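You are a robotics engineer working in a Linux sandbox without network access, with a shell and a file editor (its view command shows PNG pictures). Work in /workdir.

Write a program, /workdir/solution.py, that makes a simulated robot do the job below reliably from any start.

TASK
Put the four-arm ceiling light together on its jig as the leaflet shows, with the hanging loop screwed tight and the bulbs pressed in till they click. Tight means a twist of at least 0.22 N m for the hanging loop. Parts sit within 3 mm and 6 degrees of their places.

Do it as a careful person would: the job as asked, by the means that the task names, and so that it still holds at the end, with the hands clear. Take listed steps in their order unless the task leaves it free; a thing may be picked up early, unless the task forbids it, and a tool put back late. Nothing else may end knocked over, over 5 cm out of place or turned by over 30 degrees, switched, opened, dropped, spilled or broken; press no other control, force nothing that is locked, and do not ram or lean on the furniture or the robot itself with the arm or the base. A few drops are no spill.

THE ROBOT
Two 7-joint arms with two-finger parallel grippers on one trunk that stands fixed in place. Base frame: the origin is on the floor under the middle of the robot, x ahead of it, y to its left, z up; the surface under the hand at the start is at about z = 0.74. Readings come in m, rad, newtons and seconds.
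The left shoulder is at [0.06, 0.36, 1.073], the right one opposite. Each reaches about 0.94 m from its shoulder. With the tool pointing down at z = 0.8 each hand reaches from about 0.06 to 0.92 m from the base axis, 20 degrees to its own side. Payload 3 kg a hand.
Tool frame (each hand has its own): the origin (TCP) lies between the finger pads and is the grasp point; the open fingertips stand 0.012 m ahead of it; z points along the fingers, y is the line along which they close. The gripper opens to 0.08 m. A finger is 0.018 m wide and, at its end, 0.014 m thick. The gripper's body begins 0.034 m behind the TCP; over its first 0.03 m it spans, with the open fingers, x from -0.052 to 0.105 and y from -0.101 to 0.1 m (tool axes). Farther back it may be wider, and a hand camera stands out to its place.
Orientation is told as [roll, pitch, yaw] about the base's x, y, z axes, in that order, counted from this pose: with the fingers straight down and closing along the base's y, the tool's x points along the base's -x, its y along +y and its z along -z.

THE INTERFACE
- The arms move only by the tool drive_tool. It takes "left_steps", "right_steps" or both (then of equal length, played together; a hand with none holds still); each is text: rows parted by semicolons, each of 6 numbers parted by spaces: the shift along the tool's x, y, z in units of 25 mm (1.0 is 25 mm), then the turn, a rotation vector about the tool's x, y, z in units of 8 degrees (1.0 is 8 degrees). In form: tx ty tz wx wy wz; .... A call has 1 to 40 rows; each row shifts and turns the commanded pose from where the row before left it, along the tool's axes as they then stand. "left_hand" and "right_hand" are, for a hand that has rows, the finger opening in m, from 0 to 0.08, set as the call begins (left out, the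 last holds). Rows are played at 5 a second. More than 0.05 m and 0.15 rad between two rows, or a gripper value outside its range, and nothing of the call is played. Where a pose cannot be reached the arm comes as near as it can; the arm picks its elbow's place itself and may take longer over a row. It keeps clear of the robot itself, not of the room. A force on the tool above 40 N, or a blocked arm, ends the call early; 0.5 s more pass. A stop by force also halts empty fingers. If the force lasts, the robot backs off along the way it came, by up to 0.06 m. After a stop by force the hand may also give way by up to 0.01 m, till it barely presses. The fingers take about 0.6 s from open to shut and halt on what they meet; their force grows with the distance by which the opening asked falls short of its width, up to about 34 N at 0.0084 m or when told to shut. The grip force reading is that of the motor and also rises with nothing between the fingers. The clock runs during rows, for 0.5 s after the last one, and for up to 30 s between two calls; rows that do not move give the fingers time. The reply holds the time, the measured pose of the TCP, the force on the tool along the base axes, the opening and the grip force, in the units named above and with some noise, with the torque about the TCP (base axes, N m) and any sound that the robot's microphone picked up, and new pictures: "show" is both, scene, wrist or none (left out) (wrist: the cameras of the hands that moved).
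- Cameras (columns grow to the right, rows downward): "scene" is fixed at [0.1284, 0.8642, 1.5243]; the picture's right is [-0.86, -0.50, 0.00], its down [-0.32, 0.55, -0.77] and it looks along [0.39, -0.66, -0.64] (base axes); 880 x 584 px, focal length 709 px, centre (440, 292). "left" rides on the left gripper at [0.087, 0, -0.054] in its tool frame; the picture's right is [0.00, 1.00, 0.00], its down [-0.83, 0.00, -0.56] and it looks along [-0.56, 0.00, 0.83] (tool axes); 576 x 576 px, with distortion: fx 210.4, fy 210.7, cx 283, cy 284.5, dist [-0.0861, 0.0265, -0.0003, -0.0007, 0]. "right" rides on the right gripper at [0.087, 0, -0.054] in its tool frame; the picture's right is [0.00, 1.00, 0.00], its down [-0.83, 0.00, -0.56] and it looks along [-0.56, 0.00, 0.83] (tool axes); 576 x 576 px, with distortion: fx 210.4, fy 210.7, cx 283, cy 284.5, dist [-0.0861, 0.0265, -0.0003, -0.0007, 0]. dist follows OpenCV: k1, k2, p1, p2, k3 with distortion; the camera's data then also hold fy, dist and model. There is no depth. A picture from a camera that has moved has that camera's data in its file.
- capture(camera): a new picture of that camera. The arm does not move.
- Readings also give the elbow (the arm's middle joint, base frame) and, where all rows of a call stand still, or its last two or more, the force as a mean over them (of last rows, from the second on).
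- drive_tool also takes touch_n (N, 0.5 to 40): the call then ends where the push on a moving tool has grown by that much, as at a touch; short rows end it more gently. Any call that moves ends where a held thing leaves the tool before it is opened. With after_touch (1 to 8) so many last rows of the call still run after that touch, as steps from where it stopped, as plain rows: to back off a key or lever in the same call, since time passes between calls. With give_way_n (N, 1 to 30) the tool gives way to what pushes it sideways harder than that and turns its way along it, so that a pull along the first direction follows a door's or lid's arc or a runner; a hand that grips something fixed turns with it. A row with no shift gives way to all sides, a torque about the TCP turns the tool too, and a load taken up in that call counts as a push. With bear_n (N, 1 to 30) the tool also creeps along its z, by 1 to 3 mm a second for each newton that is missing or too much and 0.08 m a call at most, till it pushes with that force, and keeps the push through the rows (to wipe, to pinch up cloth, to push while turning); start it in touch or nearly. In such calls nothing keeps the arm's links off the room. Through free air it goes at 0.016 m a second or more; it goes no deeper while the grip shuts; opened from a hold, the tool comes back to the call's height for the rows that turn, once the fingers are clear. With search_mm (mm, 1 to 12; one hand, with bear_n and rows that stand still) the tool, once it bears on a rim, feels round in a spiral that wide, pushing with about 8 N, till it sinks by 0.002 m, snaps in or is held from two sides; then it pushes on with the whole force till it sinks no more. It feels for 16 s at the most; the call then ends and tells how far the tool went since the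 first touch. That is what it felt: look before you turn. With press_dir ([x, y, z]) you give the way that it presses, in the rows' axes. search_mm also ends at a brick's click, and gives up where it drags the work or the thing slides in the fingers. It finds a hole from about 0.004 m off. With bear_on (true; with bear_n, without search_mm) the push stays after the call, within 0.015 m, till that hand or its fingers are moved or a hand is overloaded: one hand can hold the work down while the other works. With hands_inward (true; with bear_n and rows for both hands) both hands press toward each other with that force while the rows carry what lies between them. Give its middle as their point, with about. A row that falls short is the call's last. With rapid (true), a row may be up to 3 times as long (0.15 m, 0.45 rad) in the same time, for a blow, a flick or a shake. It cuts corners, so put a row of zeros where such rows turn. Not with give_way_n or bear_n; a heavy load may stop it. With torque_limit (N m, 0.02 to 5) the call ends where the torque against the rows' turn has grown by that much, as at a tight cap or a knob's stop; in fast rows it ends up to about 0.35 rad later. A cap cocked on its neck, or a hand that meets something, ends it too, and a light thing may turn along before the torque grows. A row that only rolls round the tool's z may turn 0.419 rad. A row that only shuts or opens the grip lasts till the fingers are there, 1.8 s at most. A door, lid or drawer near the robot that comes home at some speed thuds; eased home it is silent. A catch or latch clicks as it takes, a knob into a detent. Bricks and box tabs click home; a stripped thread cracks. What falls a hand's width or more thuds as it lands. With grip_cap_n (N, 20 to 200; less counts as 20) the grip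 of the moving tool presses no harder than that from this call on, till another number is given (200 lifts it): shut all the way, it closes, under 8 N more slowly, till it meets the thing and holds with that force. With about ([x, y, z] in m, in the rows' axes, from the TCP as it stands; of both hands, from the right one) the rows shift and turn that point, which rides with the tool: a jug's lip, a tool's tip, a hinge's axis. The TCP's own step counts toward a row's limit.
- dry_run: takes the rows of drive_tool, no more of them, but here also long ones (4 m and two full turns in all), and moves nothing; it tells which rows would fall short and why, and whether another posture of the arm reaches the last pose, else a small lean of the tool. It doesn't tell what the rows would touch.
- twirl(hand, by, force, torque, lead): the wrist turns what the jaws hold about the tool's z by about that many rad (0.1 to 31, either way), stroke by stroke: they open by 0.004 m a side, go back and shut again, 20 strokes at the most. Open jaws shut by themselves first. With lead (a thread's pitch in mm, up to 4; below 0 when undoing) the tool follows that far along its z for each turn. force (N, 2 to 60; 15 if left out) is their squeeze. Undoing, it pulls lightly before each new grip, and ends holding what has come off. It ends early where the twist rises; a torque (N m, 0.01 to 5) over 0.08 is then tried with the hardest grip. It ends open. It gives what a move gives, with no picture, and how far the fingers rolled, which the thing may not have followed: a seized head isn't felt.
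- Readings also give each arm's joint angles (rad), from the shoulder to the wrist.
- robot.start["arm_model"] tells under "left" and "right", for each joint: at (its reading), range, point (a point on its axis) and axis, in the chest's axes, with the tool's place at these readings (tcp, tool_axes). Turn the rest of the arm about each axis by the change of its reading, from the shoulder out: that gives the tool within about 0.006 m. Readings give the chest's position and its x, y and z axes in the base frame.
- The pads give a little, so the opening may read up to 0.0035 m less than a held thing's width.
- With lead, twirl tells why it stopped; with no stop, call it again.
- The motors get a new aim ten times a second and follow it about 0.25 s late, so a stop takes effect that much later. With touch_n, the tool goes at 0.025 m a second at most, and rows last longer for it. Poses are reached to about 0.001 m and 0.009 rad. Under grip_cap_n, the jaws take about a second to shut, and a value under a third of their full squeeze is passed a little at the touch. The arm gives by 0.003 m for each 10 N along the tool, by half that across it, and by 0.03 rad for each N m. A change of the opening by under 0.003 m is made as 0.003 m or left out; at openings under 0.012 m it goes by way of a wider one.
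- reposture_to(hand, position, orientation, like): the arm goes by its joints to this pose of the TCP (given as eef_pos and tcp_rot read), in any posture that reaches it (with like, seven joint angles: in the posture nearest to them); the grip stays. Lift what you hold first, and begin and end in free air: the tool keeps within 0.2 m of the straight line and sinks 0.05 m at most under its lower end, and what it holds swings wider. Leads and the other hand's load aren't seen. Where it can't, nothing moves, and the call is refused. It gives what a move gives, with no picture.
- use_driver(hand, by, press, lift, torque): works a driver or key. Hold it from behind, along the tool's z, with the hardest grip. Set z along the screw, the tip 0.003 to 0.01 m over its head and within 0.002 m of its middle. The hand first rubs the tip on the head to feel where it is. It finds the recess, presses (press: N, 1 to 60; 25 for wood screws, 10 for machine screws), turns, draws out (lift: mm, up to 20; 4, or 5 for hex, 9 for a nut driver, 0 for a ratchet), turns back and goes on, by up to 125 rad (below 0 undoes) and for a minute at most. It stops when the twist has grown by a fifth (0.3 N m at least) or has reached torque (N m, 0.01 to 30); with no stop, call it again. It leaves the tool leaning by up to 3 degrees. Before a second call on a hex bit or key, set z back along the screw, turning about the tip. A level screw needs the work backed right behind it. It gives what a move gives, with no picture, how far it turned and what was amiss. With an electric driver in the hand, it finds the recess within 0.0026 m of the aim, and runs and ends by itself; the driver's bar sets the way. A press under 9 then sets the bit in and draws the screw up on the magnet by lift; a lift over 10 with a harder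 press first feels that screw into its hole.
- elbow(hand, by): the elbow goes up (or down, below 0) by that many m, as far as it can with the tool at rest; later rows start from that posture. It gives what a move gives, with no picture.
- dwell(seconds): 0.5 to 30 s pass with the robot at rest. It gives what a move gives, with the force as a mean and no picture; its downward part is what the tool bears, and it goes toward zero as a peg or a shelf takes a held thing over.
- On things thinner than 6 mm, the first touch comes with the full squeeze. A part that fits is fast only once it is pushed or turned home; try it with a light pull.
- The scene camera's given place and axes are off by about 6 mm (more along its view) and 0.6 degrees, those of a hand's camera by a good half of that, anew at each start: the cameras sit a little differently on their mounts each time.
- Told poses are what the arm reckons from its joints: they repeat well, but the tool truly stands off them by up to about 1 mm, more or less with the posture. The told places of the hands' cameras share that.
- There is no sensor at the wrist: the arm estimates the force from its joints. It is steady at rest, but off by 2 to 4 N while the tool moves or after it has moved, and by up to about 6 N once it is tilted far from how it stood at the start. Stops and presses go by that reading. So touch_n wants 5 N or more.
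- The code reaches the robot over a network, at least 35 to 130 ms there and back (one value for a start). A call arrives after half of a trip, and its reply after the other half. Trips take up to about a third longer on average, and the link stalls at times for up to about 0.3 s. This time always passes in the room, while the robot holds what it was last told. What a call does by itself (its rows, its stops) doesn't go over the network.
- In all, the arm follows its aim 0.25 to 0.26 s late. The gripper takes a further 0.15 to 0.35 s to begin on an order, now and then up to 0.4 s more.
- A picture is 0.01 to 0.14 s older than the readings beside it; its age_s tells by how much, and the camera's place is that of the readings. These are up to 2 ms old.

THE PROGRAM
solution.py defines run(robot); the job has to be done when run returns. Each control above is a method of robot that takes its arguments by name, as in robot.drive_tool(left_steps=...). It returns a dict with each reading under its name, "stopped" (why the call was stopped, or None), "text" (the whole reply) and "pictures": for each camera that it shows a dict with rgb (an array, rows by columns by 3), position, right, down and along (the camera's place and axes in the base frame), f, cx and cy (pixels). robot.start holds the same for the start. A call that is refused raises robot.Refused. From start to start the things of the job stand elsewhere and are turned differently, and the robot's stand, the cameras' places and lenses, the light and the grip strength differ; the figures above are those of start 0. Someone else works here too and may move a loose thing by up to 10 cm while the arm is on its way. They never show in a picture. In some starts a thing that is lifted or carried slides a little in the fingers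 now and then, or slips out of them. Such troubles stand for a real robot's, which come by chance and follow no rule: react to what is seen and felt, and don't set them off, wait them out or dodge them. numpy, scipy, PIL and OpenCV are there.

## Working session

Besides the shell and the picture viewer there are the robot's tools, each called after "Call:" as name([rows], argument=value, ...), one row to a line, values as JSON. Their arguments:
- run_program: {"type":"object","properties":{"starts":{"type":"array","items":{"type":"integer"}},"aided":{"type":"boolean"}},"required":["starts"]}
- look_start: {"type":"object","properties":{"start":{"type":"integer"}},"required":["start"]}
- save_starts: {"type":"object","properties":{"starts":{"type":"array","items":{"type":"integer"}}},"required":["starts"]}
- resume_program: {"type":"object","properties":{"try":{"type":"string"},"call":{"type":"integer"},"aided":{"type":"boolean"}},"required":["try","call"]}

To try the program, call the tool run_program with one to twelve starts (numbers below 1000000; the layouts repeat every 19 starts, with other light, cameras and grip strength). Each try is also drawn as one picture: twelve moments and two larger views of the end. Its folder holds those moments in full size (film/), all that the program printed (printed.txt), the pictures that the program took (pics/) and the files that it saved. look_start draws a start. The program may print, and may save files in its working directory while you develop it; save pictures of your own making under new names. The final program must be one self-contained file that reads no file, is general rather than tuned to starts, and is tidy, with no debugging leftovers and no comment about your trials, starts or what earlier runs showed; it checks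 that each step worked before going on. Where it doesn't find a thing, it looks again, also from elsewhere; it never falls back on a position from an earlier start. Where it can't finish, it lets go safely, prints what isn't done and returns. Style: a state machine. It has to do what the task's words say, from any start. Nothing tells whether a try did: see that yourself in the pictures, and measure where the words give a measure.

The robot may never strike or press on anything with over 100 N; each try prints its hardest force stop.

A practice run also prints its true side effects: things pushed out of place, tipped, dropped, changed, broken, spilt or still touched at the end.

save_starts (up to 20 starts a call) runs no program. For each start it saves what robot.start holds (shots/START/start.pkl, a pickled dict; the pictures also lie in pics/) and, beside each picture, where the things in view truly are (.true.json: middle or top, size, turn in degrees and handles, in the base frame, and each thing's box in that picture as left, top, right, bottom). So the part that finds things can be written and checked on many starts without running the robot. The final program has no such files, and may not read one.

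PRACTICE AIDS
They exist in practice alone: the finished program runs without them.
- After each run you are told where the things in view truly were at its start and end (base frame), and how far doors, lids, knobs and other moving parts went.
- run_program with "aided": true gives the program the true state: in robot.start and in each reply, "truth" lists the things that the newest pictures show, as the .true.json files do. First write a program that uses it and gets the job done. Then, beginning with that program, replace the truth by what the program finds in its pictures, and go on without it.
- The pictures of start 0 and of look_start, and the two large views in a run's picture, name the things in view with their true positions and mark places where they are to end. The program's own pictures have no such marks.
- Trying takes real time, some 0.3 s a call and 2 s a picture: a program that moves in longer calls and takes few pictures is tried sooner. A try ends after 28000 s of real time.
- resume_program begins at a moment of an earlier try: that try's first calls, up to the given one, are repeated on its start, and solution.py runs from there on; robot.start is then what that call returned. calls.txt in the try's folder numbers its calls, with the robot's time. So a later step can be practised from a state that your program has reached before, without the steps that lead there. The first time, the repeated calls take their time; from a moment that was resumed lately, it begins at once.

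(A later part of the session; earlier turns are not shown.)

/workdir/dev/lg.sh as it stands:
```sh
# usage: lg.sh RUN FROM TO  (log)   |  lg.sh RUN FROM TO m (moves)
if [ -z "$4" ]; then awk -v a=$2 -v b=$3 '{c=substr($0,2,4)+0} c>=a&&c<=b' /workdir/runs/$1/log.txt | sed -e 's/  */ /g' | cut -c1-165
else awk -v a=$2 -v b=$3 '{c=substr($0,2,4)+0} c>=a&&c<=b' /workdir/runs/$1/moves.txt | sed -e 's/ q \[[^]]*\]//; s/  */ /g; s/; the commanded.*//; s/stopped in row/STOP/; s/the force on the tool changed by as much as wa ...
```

```bash
cd /workdir; python dev/sum.py 026_start13 026_start16 | grep -v "searc found.* 0\.[5-8]"; python dev/sum.py 026_start12 026_start17 026_start18 | grep -vE "searc found.* 0\.[5-8]|injected|^   >"; grep -h "click\|injected no" runs/026_start1[2678]/log.txt | cut -c1-70 | tr -s ' ' | tr '\n' ' '
```

```text
== 026_start13 31 moves 13 aside 0 snaps [ 731   2363] END real 1724 cpu 205 mem 301
   > left ARM [613 444 777] cost 0.5 along 66 pitch -20 yaw -150 -> SEAT [619 -1.7 775 ]
     105 inser seat sup 0.40 moved [ 0. -0.2 -0.1] [ 0. 0. -0.] [619 -1.9 774]
     107 inser seat sup 0.40 moved [-0. -0.3 -0.1] [ 0. 0. -0.1] [619 -1.9 774]
   > left ARM [680 299 777] cost 0.4 along 66 pitch 0 yaw -120 -> SEAT [781 161 775 ]
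     122 carry injected drop ARM [726 239 982]
   > left ARM [734 518 777] cost 0.4 along 66 pitch 0 yaw -120 -> SEAT [781 161 775 ]
     141 carry injected drop ARM [770 420 982 ]
   > left COLUMN [917 378 782] cost 0.9 along 79 pitch -35 yaw -30 -> SEAT [700 79 799 ]
     207 carry injected drop COLUMN [ 885 298 1062]
     215 searc tumbled TUBE 3 None cpu 7
   > left COLUMN [718 405 782] cost 0.4 along 79 pitch 0 yaw -165 -> SEAT [700 79 799 ]
     233 carry injected drop COLUMN [718 404 937]
   > left COLUMN [717 402 782] cost 0.4 along 79 pitch 0 yaw -165 -> SEAT [700 79 799 ]
     249 inser seat sup 0.34 moved [-0.2 -0.1 0.1] [0. 0. 0.1] [700 79 799]
     251 inser seat sup 0.33 moved [-0.1 -0.1 0.1] [0. 0. 0.] [700 79 799]
     256 relea seat sup 0.37 moved [-0.1 -0.4 -0. ] [0. 0. 0.] [700 79 799 ]
   > left LOOP [814 371 749 ] cost 1.7 along 8 pitch 20 yaw -160 -> ASIDE [751 339 752]
     266 carry injected drop LOOP [798 365 844]
   > left LOOP [802 340 748] cost 1.5 along 8 pitch 45 yaw -150 -> ASIDE [451 380 752]
     285 carry injected drop LOOP [770 370 815]
   > left LOOP [780 376 747] cost 0.4 along 8 pitch 45 yaw -248 -> SEAT [700 79 890]
     313 grasp ! ['stopped in row 4 (left hand): the held thing left the tool
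     315 searc SEARCH
   > left LOOP [776 382 748] cost 0.5 along 8 pitch 45 yaw -240 -> SEAT [700 79 890]
     329 carry ! ['heard: thud
   > left LOOP [788 289 747] cost 3.1 along 32 skew 35 pitch -12 yaw -58 -> ASIDE [780 356 752]
     344 grasp ! ['stopped in row 4 (left hand): the held thing left the tool
     346 searc SEARCH
   > left LOOP [781 378 747] cost 0.5 along 8 pitch 45 yaw -259 -> SEAT [700 79 890]
     468 tight tight False idle -0.12
   > left DISH [509 -31 747] cost 0.5 along 17 pitch 0 yaw -210 -> SEAT [781 161 804 ]
     492 carry injected drop DISH [564 -14 988]
   > left DISH [ 475 -264 747] cost 0.4 along 17 pitch 0 yaw -195 -> SEAT [781 161 804 ]
     511 carry injected drop DISH [744 54 949 ]
     519 searc tumbled DISH 3 (array([768, -37 , 851]), 0.77, '') cpu 7
   > right DISH [ 705 -203 747] cost 0.7 along 17 pitch 0 yaw -195 -> SEAT [619 160 804 ]
     526 appro support BULB [ 655 -128 752] 0.13
     526 searc SEARCH
     532 searc tumbled DISH 3 (array([ 660, -118, 900]), 0.81, '') cpu 4
   > right DISH [ 705 -203 747] cost 0.6 along 17 pitch 0 yaw -195 -> SEAT [619 160 804 ]
     534 appro support DISH [ 660 -118 900] None
   > left TUBE [ 574 -140 760] cost 1.4 along 34 pitch -20 yaw 15 -> ASIDE [ 440 -140 740]
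     570 appro support DISH [ 660 -118 900] None
   > right TUBE [ 916 -351 760] cost 2.0 along 34 pitch 35 yaw -210 -> ASIDE [ 620 -280 740]
     598 carry injected drop TUBE [ 887 -361 842]
   > left BULB [ 648 -173 751] cost 5.4 along 3 pitch 35 yaw -178 -> ASIDE [414 34 753]
     614 appro support DISH [ 660 -118 900] None
     622 carry injected drop BULB [ 614 -147 983]
     630 searc tumbled DISH 3 (array([783, -44, 887]), 0.81, '') cpu 5
   > left DISH [ 520 -220 747] cost 0.6 along 17 pitch 0 yaw -75 -> SEAT [781 161 804 ]
     671 surve SURVEY
     710 surve tumbled DISH 16 (array([708, -36, 747]), 0.58, '') cpu 11
   > right BULB [ 664 -104 752] cost 1.4 along 29 pitch 35 yaw -15 -> ASIDE [494 -45 753]
     731 finis Not done: 1 x dish not fitted; 4 x candle tube not fitted; 4 x bulb not fitted.
== 026_start16 32 moves 6 aside 1 snaps [ 946   3125] END real 2351 cpu 316 mem 296
   > left ARM [629 422 777] cost 0.4 along 66 pitch 0 yaw -45 -> SEAT [730 161 775 ]
     129 carry injected drop ARM [684 393 980]
   > left ARM [650 412 777] cost 0.4 along 66 pitch 0 yaw 30 -> SEAT [730 -1.4 775 ]
     164 carry injected drop ARM [736 304 983]
   > left COLUMN [352 185 782] cost 0.6 along 79 pitch 20 yaw -30 -> SEAT [649 79 799 ]
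     198 carry injected drop COLUMN [392 168 937]
   > left COLUMN [381 174 782] cost 0.5 along 79 pitch 20 yaw -30 -> SEAT [649 79 799 ]
     216 carry injected drop COLUMN [421 158 970]
   > left LOOP [844 550 746] cost 0.6 along 8 pitch 45 yaw -95 -> SEAT [649 79 890]
     244 grasp ! ['left hand out of reach, approached as far as the arm can: row 14 (row 14: joint 1, 2 at its end (1 is at t
     246 choos CHOOSE
   > left LOOP [739 438 747] cost 0.3 along 8 pitch 45 yaw -243 -> SEAT [649 79 890]
     270 carry injected drop LOOP [746 407 950]
   > right DISH [ 590 -368 747] cost 0.9 along 17 pitch 0 yaw -75 -> SEAT [568 161 804 ]
     407 carry injected drop DISH [ 618 -312 953]
   > right TUBE [ 559 -118 760] cost 0.5 along 34 pitch 20 yaw -45 -> SEAT [568 -1.4 808 ]
     503 appro support BULB [ 638 -144 752] None ERR [1.7 1.8 0.7] tilt 94/94
     511 carry injected drop TUBE [567 -59 891]
   > right BULB [440 -59 752] cost 0.3 along 29 pitch 45 yaw -211 -> SEAT [568 -1.4 839]
     566 carry injected drop BULB [463 -84 879]
     574 searc tumbled BULB 3 None cpu 6
     582 searc tumbled BULB 6 None cpu 5
     582 searc missing {'BULB': 1} cal 2 cpu 12
     582 surve SURVEY
     622 surve tumbled BULB 16 None cpu 8
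     662 surve tumbled BULB 32 None cpu 13
     662 surve missing {'BULB': 1} cal 2 cpu 52
   > left BULB [ 638 -145 752] cost 0.8 along 29 pitch 35 yaw -143 -> SEAT [568 161 839]
     680 press injected no press True
   > right BULB [ 714 -215 752] cost 1.7 along 29 pitch 35 yaw -95 -> SEAT [568 -1.4 839]
     697 inser hold True sup 0.39 moved [-0.9 -0.1 -1. ] [0. 1.5 0. ] ERR [ -0.9 -162 29] tilt 1.5/0
   > right BULB [ 695 -392 752] cost 3.8 along 29 skew 90 pitch 20 yaw -264 -> ASIDE [ 580 -269 753]
     720 carry injected drop BULB [ 645 -328 810]
     728 searc tumbled BULB 3 None cpu 5
     737 searc tumbled BULB 6 None cpu 6
     737 searc missing {'BULB': 1} cal 2 cpu 17
     737 surve SURVEY
     776 surve tumbled BULB 16 None cpu 6
     816 surve tumbled BULB 32 None cpu 11
     816 surve missing {'BULB': 1} cal 2 cpu 47
   > left BULB [ 558 -239 753 ] cost 0.7 along 29 pitch 45 yaw -180 -> SEAT [730 161 839]
     848 press injected no press False
     860 surve SURVEY
     899 surve tumbled BULB 16 None cpu 8
     939 surve tumbled BULB 32 None cpu 12
     939 surve missing {'BULB': 1} cal 2 cpu 53
     946 finis Not done: 1 x bulb not fitted.
== 026_start12 41 moves 14 aside 3 snaps [ 822   2496] END real 1964 cpu 189 mem 302
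     111 searc tumbled ARM 3 (array([456, -30, 770]), 0.67, 'ERR [0.6 0.6 0.7] tilt 95/96 dyaw 0.3') cpu 13
     146 appro support ARM [457 -27 768] 0.35 ERR [11 -5.4 18] tilt 92/90 dyaw 1.3
     151 choos CHOOSE
     153 appro support ARM [451 -24 768] 0.4 ERR [ 5.2 -2.7 18] tilt 91/90 dyaw 0.1
     153 choos CHOOSE
     160 choos CHOOSE
     167 choos CHOOSE
     277 carry ! ['heard: thud
     645 appro support BULB [ 502 -363 752] None ERR [-0.6 1.1 0.2] tilt 94/94
== 026_start17 30 moves 7 aside 4 snaps [ 694   2087] END real 1633 cpu 144 mem 302
     82 appro support TUBE [474 -0.8 760] 0.14 ERR [41 18 0.5] tilt 0.0/0
     82 searc SEARCH
     332 appro support BULB [750 -76 752] None ERR [-108 117 0.5] tilt 93/94
     368 appro support BULB [750 -76 751] None ERR [-108 117 -0.2] tilt 93/94
     597 carry ! ['heard: thud, thud']
== 026_start18 24 moves 3 aside 4 snaps [ 605   1833] END real 1457 cpu 128 mem 290
     356 inser hold True sup 0.39 moved [2.4 0.7 1.4] [-0.5 2.1 -0. ] ERR [-1.6 0.8 3.2] tilt 2.1/0
     372 appro support TUBE [ 622 -285 760] 0.05 ERR [-26 67 0.5] tilt 0.0/0
     372 searc SEARCH
     397 appro support BULB [ 621 -211 751] None ERR [-132 65 -0.3] tilt 93/94
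[ 656 1957] PRINT injected no press False [ 667 1982] click True [-3.7 -1.8 -0.4] [ 725 2141] click True [-1.6 -1. -1.9] [ 761 2262] PRINT injected no press True [ 801 2395] click True [-1.2 -0.2 2.3] [ 680 2077] PRINT injected no press True [ 707 2148] click True [ 2. 2.3 -5.8] [ 848 2708] PRINT injected no press False [ 859 2729] click True [-2.7 0.4 0.3] [ 516 1544] PRINT injected no press False [ 528 1568] click True [-0.4 -0.6 1.1] [ 548 1614] click True [-1.9 2.4 2.3] [ 621 1833] PRINT injected no press False [ 631 1853] click True [0.3 0.8 2.7] [ 673 1995] click True [-0.4 0.9 1.9] [ 461 1377] PRINT injected no press False [ 473 1401] click True [ 0.1 -1.3 4.7] [ 497 1449] click True [-2.7 -0.7 4.2] [ 532 1570] PRINT injected no press False [ 542 1589] click True [-0.1 -0.4 3.6] [ 584 1732] click True [-1.5 -0.7 2.8] 
```

```bash
cd /workdir; sh dev/lg.sh 026_start14 92 98 m; sh dev/lg.sh 026_start14 94 98;  echo; sh dev/lg.sh 026_start14 298 304 m; echo; sh dev/lg.sh 026_start16 241 245 m; grep -E "^\[ 24[0-4]" runs/026_start16/moves.txt | grep -o "q \[[^]]*\]"; echo; sh dev/lg.sh 026_start13 310 313 m;  sh dev/lg.sh 026_start13 326 329 m; sh dev/lg.sh 026_start13 341 344 m; echo;  sh dev/lg.sh 026_start13 457 484 m | cut -c1-170
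```

```text
[ 92 384.9] r 25 {} -> [379.8 158.7 784.5] [ -0.1 0. 179.8] F [-0.3 1.6 -1.6] T [-0.02, 0.08, 0.03] w 22.8 
[ 93 385.9] r 2 {'show': 'wrist'} -> [379.8 158.6 784.7] [ -0.1 0. -179.7] F [ 0.3 2. -1.7] T [-0.05, 0.15, 0.04] w 22.8 
[ 94 386.7] r 1 {} -> [380.2 159.7 784.4] [ -0.1 0. -179.7] F [ 0. 0.9 -0.6] T [0.03, 0.07, -0.01] w 22.8 
[ 95 389.2] r 10 {'touch_n': 5} -> [380.3 160.6 752.8] [ -0.1 0. -179.7] F [-0.3 0.5 -0.2] T [-0.11, -0.04, 0.03] w 22.8 ['STOP 10 (right hand): the force on the tool passed its limit at 40 N (the rea
[ 96 390.4] r 1 {'right_hand': 0.0388} -> [380.4 160.6 752.8] [ -0.1 0. -179.7] F [-0.4 1. -0.5] T [-0.18, -0.1, 0.04] w 38.8 
[ 97 392.2] r 6 {} -> [380.8 160.4 822.6] [ -0.1 0. -179.7] F [-1.5 0.1 -1.9] T [0.1, -0.08, 0.08] w 38.8 
[ 98 393.2] r 2 {'show': 'wrist'} -> [380.5 160.6 822.5] [ -0.1 0. -179.7] F [-1.6 0.2 -1.8] T [0.11, -0.06, 0.08] w 38.8 
[ 95 389] ! ['stopped in row 10 (right hand): the force on the tool passed its limit at 40 N (the readings are from after the stop); the commanded pose is now the m'
[ 95 389] lower gap 4.0 xy [0.2 0.6] F [-0.3 0.5 -0.2] stop
[ 98 393] settle [ 0.2 0. -0.3] [0. 0. 0.]
[ 98 393] support BULB [381.6 161.3 752.6] 0.6 ERR [1.8 1.3 0.7] tilt 93.3/94
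[ 98 393] CHOOSE
[ 98 393] MOVE right TUBE [594.6 43.3 760.6] cost 3.6 along 47 aside 0 skew 0 pitch -20 open 38 yaw -15 -> ASIDE [360. 260. 740.] cpu 1.4
[ 98 393] APPROACH

[ 298 992.0] l 2 {'show': 'wrist'} -> [528.1 307.1 888.6] [-0.1 20. -0.1] F [0.1 0.6 0.6] T [0.03, -0.15, 0.07] w 37.6 
[ 299 992.8] l 1 {} -> [528.5 307.1 878. ] [-0.1 20. -0.1] F [-1. 2.1 0.4] T [-0.16, 0.0, 0.24] w 37.6 
[ 300 996.7] l 16 {'touch_n': 7} -> [528. 307.1 820.2] [-0.1 20. -0.1] F [0.8 1.8 2.7] T [-0.22, 0.03, 0.04] w 37.6 
[ 301 997.9] l 1 {'left_hand': 0.0} -> [528. 307.2 820.1] [-0.1 20. -0.1] F [1. 2.1 2.8] T [-0.24, 0.08, 0.04] w 23.6 
[ 302 999.3] l 4 {} -> [527.9 307.4 855.1] [-0.1 20.1 -0.1] F [-1. 0.7 -0.3] T [-0.03, 0.01, -0.04] w 23.6 
[ 303 1004.9] l 40 {} -> [605.9 203.4 977.2] [ -1. 17.6 -40.3] F [-1. 1.8 0.9] T [-0.04, 0.03, 0.08] w 0.0 ['heard: thud', 'STOP 25 (left hand): the held thing left the tool
[ 304 1006.4] l 4 {} -> [605.9 203.5 977. ] [ -1. 17.6 -40.2] F [-1.1 1.5 1.4] T [0.02, 0.0, 0.08] w 0.0 

[ 241 754.1] l 30 {'left_hand': 0.0349} -> [845.8 565.5 828. ] [ 0. 45.1 -95.3] F [ 0.2 -1.3 -3.1] T [0.36, -0.01, -0.04] w 35.0 
[ 242 755.0] l 2 {'show': 'wrist'} -> [845.6 565.9 827.7] [ -0.1 45. -95.4] F [ 0.6 -1. -3.1] T [0.29, 0.01, -0.01] w 35.0 
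[ 243 756.1] l 2 {} -> [845.6 566.7 815. ] [ -0.1 45. -90.4] F [ 0.7 -0.9 -1.7] T [-0.05, 0.19, 0.12] w 35.0 
[ 244 759.4] l 16 {'touch_n': 7} -> [843.6 566.4 765.6] [ -0.1 45. -90.4] F [-0.3 -0.8 -2.4] T [0.12, 0.01, -0.12] w 35.0 ['left hand out of reach, approached as far as the arm can: row 14 (row 14: jo
[ 245 760.2] l 1 {'left_hand': 0.0349} -> [843.6 566.3 765.7] [ -0.1 45. -90.4] F [-0.2 -0.9 -2.3] T [0.12, 0.01, -0.11] w 35.0 
q [-2.21, -0.871, 2.119, 1.723, 0.145, 0.864, -1.524]
q [-2.808, -1.386, 2.225, 0.986, 0.14, 0.892, -1.655]
q [-2.808, -1.384, 2.227, 0.988, 0.14, 0.89, -1.656]
q [-2.875, -1.459, 2.222, 0.812, 0.148, 1.03, -1.578]
q [-2.871, -1.733, 1.805, 0.641, 0.66, 1.112, -1.646]

[ 310 988.6] l 2 {} -> [785.3 362.4 815.1] [ -0.2 45. 112.1] F [1.4 2.9 2.7] T [0.05, 0.1, 0.0] w 34.9 
[ 311 992.5] l 16 {'touch_n': 7} -> [785.3 362. 757.5] [ -0.2 44.9 112.1] F [-0.4 3.5 2.9] T [0.14, -0.17, -0.01] w 34.9 
[ 312 993.5] l 1 {'left_hand': 0.0} -> [785.3 362. 757.5] [ -0.2 44.9 112.1] F [-0.5 3.5 3. ] T [0.17, -0.18, -0.04] w 19.9 
[ 313 994.8] l 4 {} -> [785.2 361.9 792.7] [ -0.2 44.9 112.1] F [ 0.2 2.4 -0.1] T [-0.18, -0.03, -0.24] w 0.0 ['STOP 4 (left hand): the held thing left the tool
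[ 326 1038.9] l 16 {'touch_n': 7} -> [783.7 367.6 757.5] [ -0.2 44.9 120.5] F [0.5 1.3 4.7] T [0.27, 0.23, 0.02] w 34.4 
[ 327 1040.2] l 1 {'left_hand': 0.0} -> [783.7 367.7 757.7] [ -0.3 44.8 120.6] F [0.5 1.2 5. ] T [0.29, 0.23, 0.03] w 19.9 
[ 328 1041.6] l 4 {} -> [783.7 367.9 792.1] [ -0.2 44.9 120.5] F [-0.1 2. 1.2] T [0.18, -0.02, -0.07] w 19.9 
[ 329 1044.9] l 40 {} -> [778.5 321.7 914.8] [-25.9 40.4 78.6] F [-0.1 2.7 2.6] T [-0.04, 0.18, -0.09] w 0.0 ['heard: thud', 'STOP 11 (left hand): the held thing left the tool
[ 341 1089.4] l 2 {} -> [788.7 297.5 812.2] [ 0. -12.1 -56.2] F [0.6 0.3 2. ] T [-0.02, 0.11, -0.08] w 45.9 
[ 342 1093.2] l 16 {'touch_n': 7} -> [789.1 297. 754.2] [ 0. -12.1 -56.2] F [ 0.3 -2.1 3.1] T [0.47, 0.07, 0.05] w 45.9 
[ 343 1094.9] l 1 {'left_hand': 0.0} -> [789.1 297.1 754.3] [ 0. -12.2 -56.2] F [-0.1 -2.2 3.7] T [0.32, 0.05, 0.0] w 29.8 
[ 344 1096.2] l 4 {} -> [788.4 296.8 788.7] [ 0. -12.1 -56.3] F [-0.5 1.3 -1. ] T [0.09, -0.19, -0.15] w 0.0 ['STOP 4 (left hand): the held thing left the tool

[ 457 1362.9] l 6 {} -> [700.5 79.8 928.4] [ 0.2 0. -79.2] F [-0.6 -0.1 1. ] T [-0.04, -0.18, 0.07] w 5.2 
[ 458 1364.8] l 6 {} -> [700.5 79.8 928.4] [ 0.2 0. -81.8] F [-0.3 -0.3 0.8] T [0.3, 0.01, 0.19] w 5.2 
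[ 459 1366.6] l 6 {} -> [700.5 79.8 928.4] [ 0.2 -0.1 -84.6] F [-0.3 -1.3 -0.6] T [0.19, -0.03, 0.27] w 5.2 
[ 460 1368.5] l 6 {} -> [700.5 79.8 928.4] [ 0.2 0.1 -87.3] F [ 0.5 -0.6 0.1] T [0.26, 0.03, 0.22] w 5.2 
[ 461 1370.3] l 6 {} -> [700.4 79.8 928.4] [ 0.3 0.1 -90.4] F [0.4 0.7 0.5] T [0.21, 0.11, 0.26] w 5.2 
[ 462 1372.1] l 6 {} -> [700.4 79.8 928.4] [ 0.3 0.1 -93.3] F [ 0. -0.1 -0.3] T [0.23, 0.11, 0.27] w 5.2 
[ 463 1374.0] l 6 {} -> [700.4 79.8 928.4] [ 0.3 0.1 -95.8] F [ 0.2 -0.7 0.9] T [0.3, 0.06, 0.18] w 5.2 
[ 464 1375.8] l 6 {} -> [700.4 79.8 928.4] [ 0.4 0.1 -98.9] F [1.2 0.1 0.2] T [-0.31, 0.02, 0.16] w 5.2 
[ 465 1377.6] l 6 {} -> [700.4 79.8 928.4] [ 0.4 0.1 -101.7] F [-0.4 -1.1 0.4] T [-0.04, -0.22, 0.35] w 5.2 
[ 466 1379.6] l 4 {'left_hand': 0.046} -> [700.4 79.8 928.5] [ 0.2 0.2 -102.3] F [ 0.8 -1. -0.1] T [0.01, 0.0, 0.06] w 45.6 
[ 467 1381.0] l 4 {} -> [700.6 79.8 973. ] [ 0.2 0.2 -102.3] F [ 0.5 0. -0.9] T [0.03, 0.0, -0.11] w 45.6 
[ 468 1382.1] l 2 {'show': 'wrist'} -> [700.2 79.7 973.2] [ 0.2 0.2 -102.3] F [ 0.2 -0.1 -1.1] T [-0.01, 0.03, -0.07] w 45.6 
[ 469 1384.5] l 7 {'left_hand': 0.046} -> [700.1 79.6 979. ] [ 0.1 0. -99.6] F [ 0.2 -0.6 -0.4] T [0.04, -0.01, 0.0] w 45.6 
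[ 470 1385.5] l 2 {'show': 'wrist'} -> [700.1 79.6 978.9] [ 0. 0. -99.6] F [ 0.2 -0.6 -0.3] T [0.05, -0.01, 0.0] w 45.6 
[ 471 1386.8] l 3 {} -> [700.1 79.7 978.9] [ 0. 0. -100.1] F [-0.4 -0.4 -0.7] T [0.07, 0.0, -0.11] w 45.6 
[ 472 1387.8] l 2 {} -> [700.5 80.2 959.1] [ 0. 0. -100.1] F [ 0.1 -0.6 1.1] T [0.19, 0.0, -0.03] w 45.6 
[ 473 1390.3] l 9 {'touch_n': 7} -> [700.4 79.3 928.2] [ 0. 0. -100.1] F [0.7 0.1 2. ] T [0.05, 0.22, -0.03] w 45.6 
[ 474 1391.7] l 1 {'left_hand': 0.0} -> [700. 79.5 928.3] [ 0. 0. -100.6] F [-0.5 0.3 2.1] T [-0.18, 0.2, 0.24] w 5.0 
[ 475 1392.9] l 6 {'torque_limit': 0.28} -> [699.9 79.6 928.3] [ 0. 0. -111.6] F [0.4 1.4 0.7] T [-0.18, 0.03, -0.13] w 5.2 ['STOP 3 (left hand): the torque grew by the a
[ 476 1393.9] l 6 {'torque_limit': 0.28} -> [700. 79.5 928.5] [ 0. 0.1 -114.8] F [0.7 0.5 0.7] T [-0.07, 0.19, -0.29] w 5.2 ['STOP 2 (left hand): the torque grew by the a
[ 477 1394.9] l 6 {'torque_limit': 0.28} -> [700. 79.5 928.5] [ 0. 0.1 -116.9] F [-0.2 2.1 0.7] T [-0.14, 0.02, -0.15] w 5.2 ['STOP 2 (left hand): the torque grew by the 
[ 478 1396.7] l 6 {} -> [700.1 79.5 928.5] [ 0.1 0.1 -119. ] F [0.1 0.3 1.2] T [-0.09, 0.04, 0.18] w 5.2 
[ 479 1398.5] l 6 {} -> [700.1 79.5 928.5] [ 0.2 0.1 -121.5] F [-0.6 -0.6 0.1] T [0.08, -0.07, 0.57] w 5.5 
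[ 480 1400.4] l 4 {'left_hand': 0.046} -> [700.1 79.5 928.4] [ 0.2 0.1 -122.5] F [-0. -0.5 0.1] T [0.05, -0.01, 0.04] w 45.4 
[ 481 1401.8] l 4 {} -> [699.9 79.9 973.4] [ 0.2 0.1 -122.5] F [-0.2 -0.4 -0.5] T [0.07, 0.02, -0.05] w 45.4 
[ 482 1402.8] l 2 {'show': 'wrist'} -> [699.7 79.6 973.2] [ 0.2 0.1 -122.5] F [-0.2 -0.5 -0.4] T [0.07, 0.0, -0.02] w 45.4 
[ 483 1411.2] l 33 {'left_hand': 0.0714} -> [510.5 -32.5 827.1] [ -0.1 0.3 150.3] F [ 1.1 0.9 -0.8] T [-0.03, 0.14, 0.03] w 71.4 
[ 484 1412.2] l 2 {'show': 'wrist'} -> [510.7 -32.4 827.2] [ -0.1 0.3 150.3] F [ 1.1 0.9 -0.8] T [-0.05, 0.12, 0.0] w 71.4 
```

```bash
cd /workdir; ls; wc -l src/*.py; cat dev/faults.txt; cat dev/dev.sh; cat dev/build.py
```

```text
dev
pics
runs
shots
solution.py
src
start0
   103 src/a_head.py
   176 src/b_solids.py
    68 src/c_parts.py
   194 src/d_view.py
   114 src/e_fit.py
   282 src/f_find.py
   161 src/g_hand.py
   185 src/h_space.py
   239 src/i_plan.py
   183 src/j_bench.py
   467 src/z_run.py
  2172 total
dict(ARM=.3,COLUMN=.5,LOOP=.5,DISH=.3,TUBE=.3,BULB=.3,nopress=1)
cd /workdir; python dev/build.py src/z_run.py dev/hooks.py && python -c "import solution"
import glob,sys
parts=sorted(glob.glob('/workdir/src/[a-y]_*.py'))
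s=''.join(open(f).read() for f in parts)
if len(sys.argv)>1:
    for f in sys.argv[1:]:s+='\n\n'+open(f).read()
else: s+=open('/workdir/src/z_run.py').read()
open('/workdir/solution.py','w').write(s)
print(len(s.splitlines()),'lines')
```

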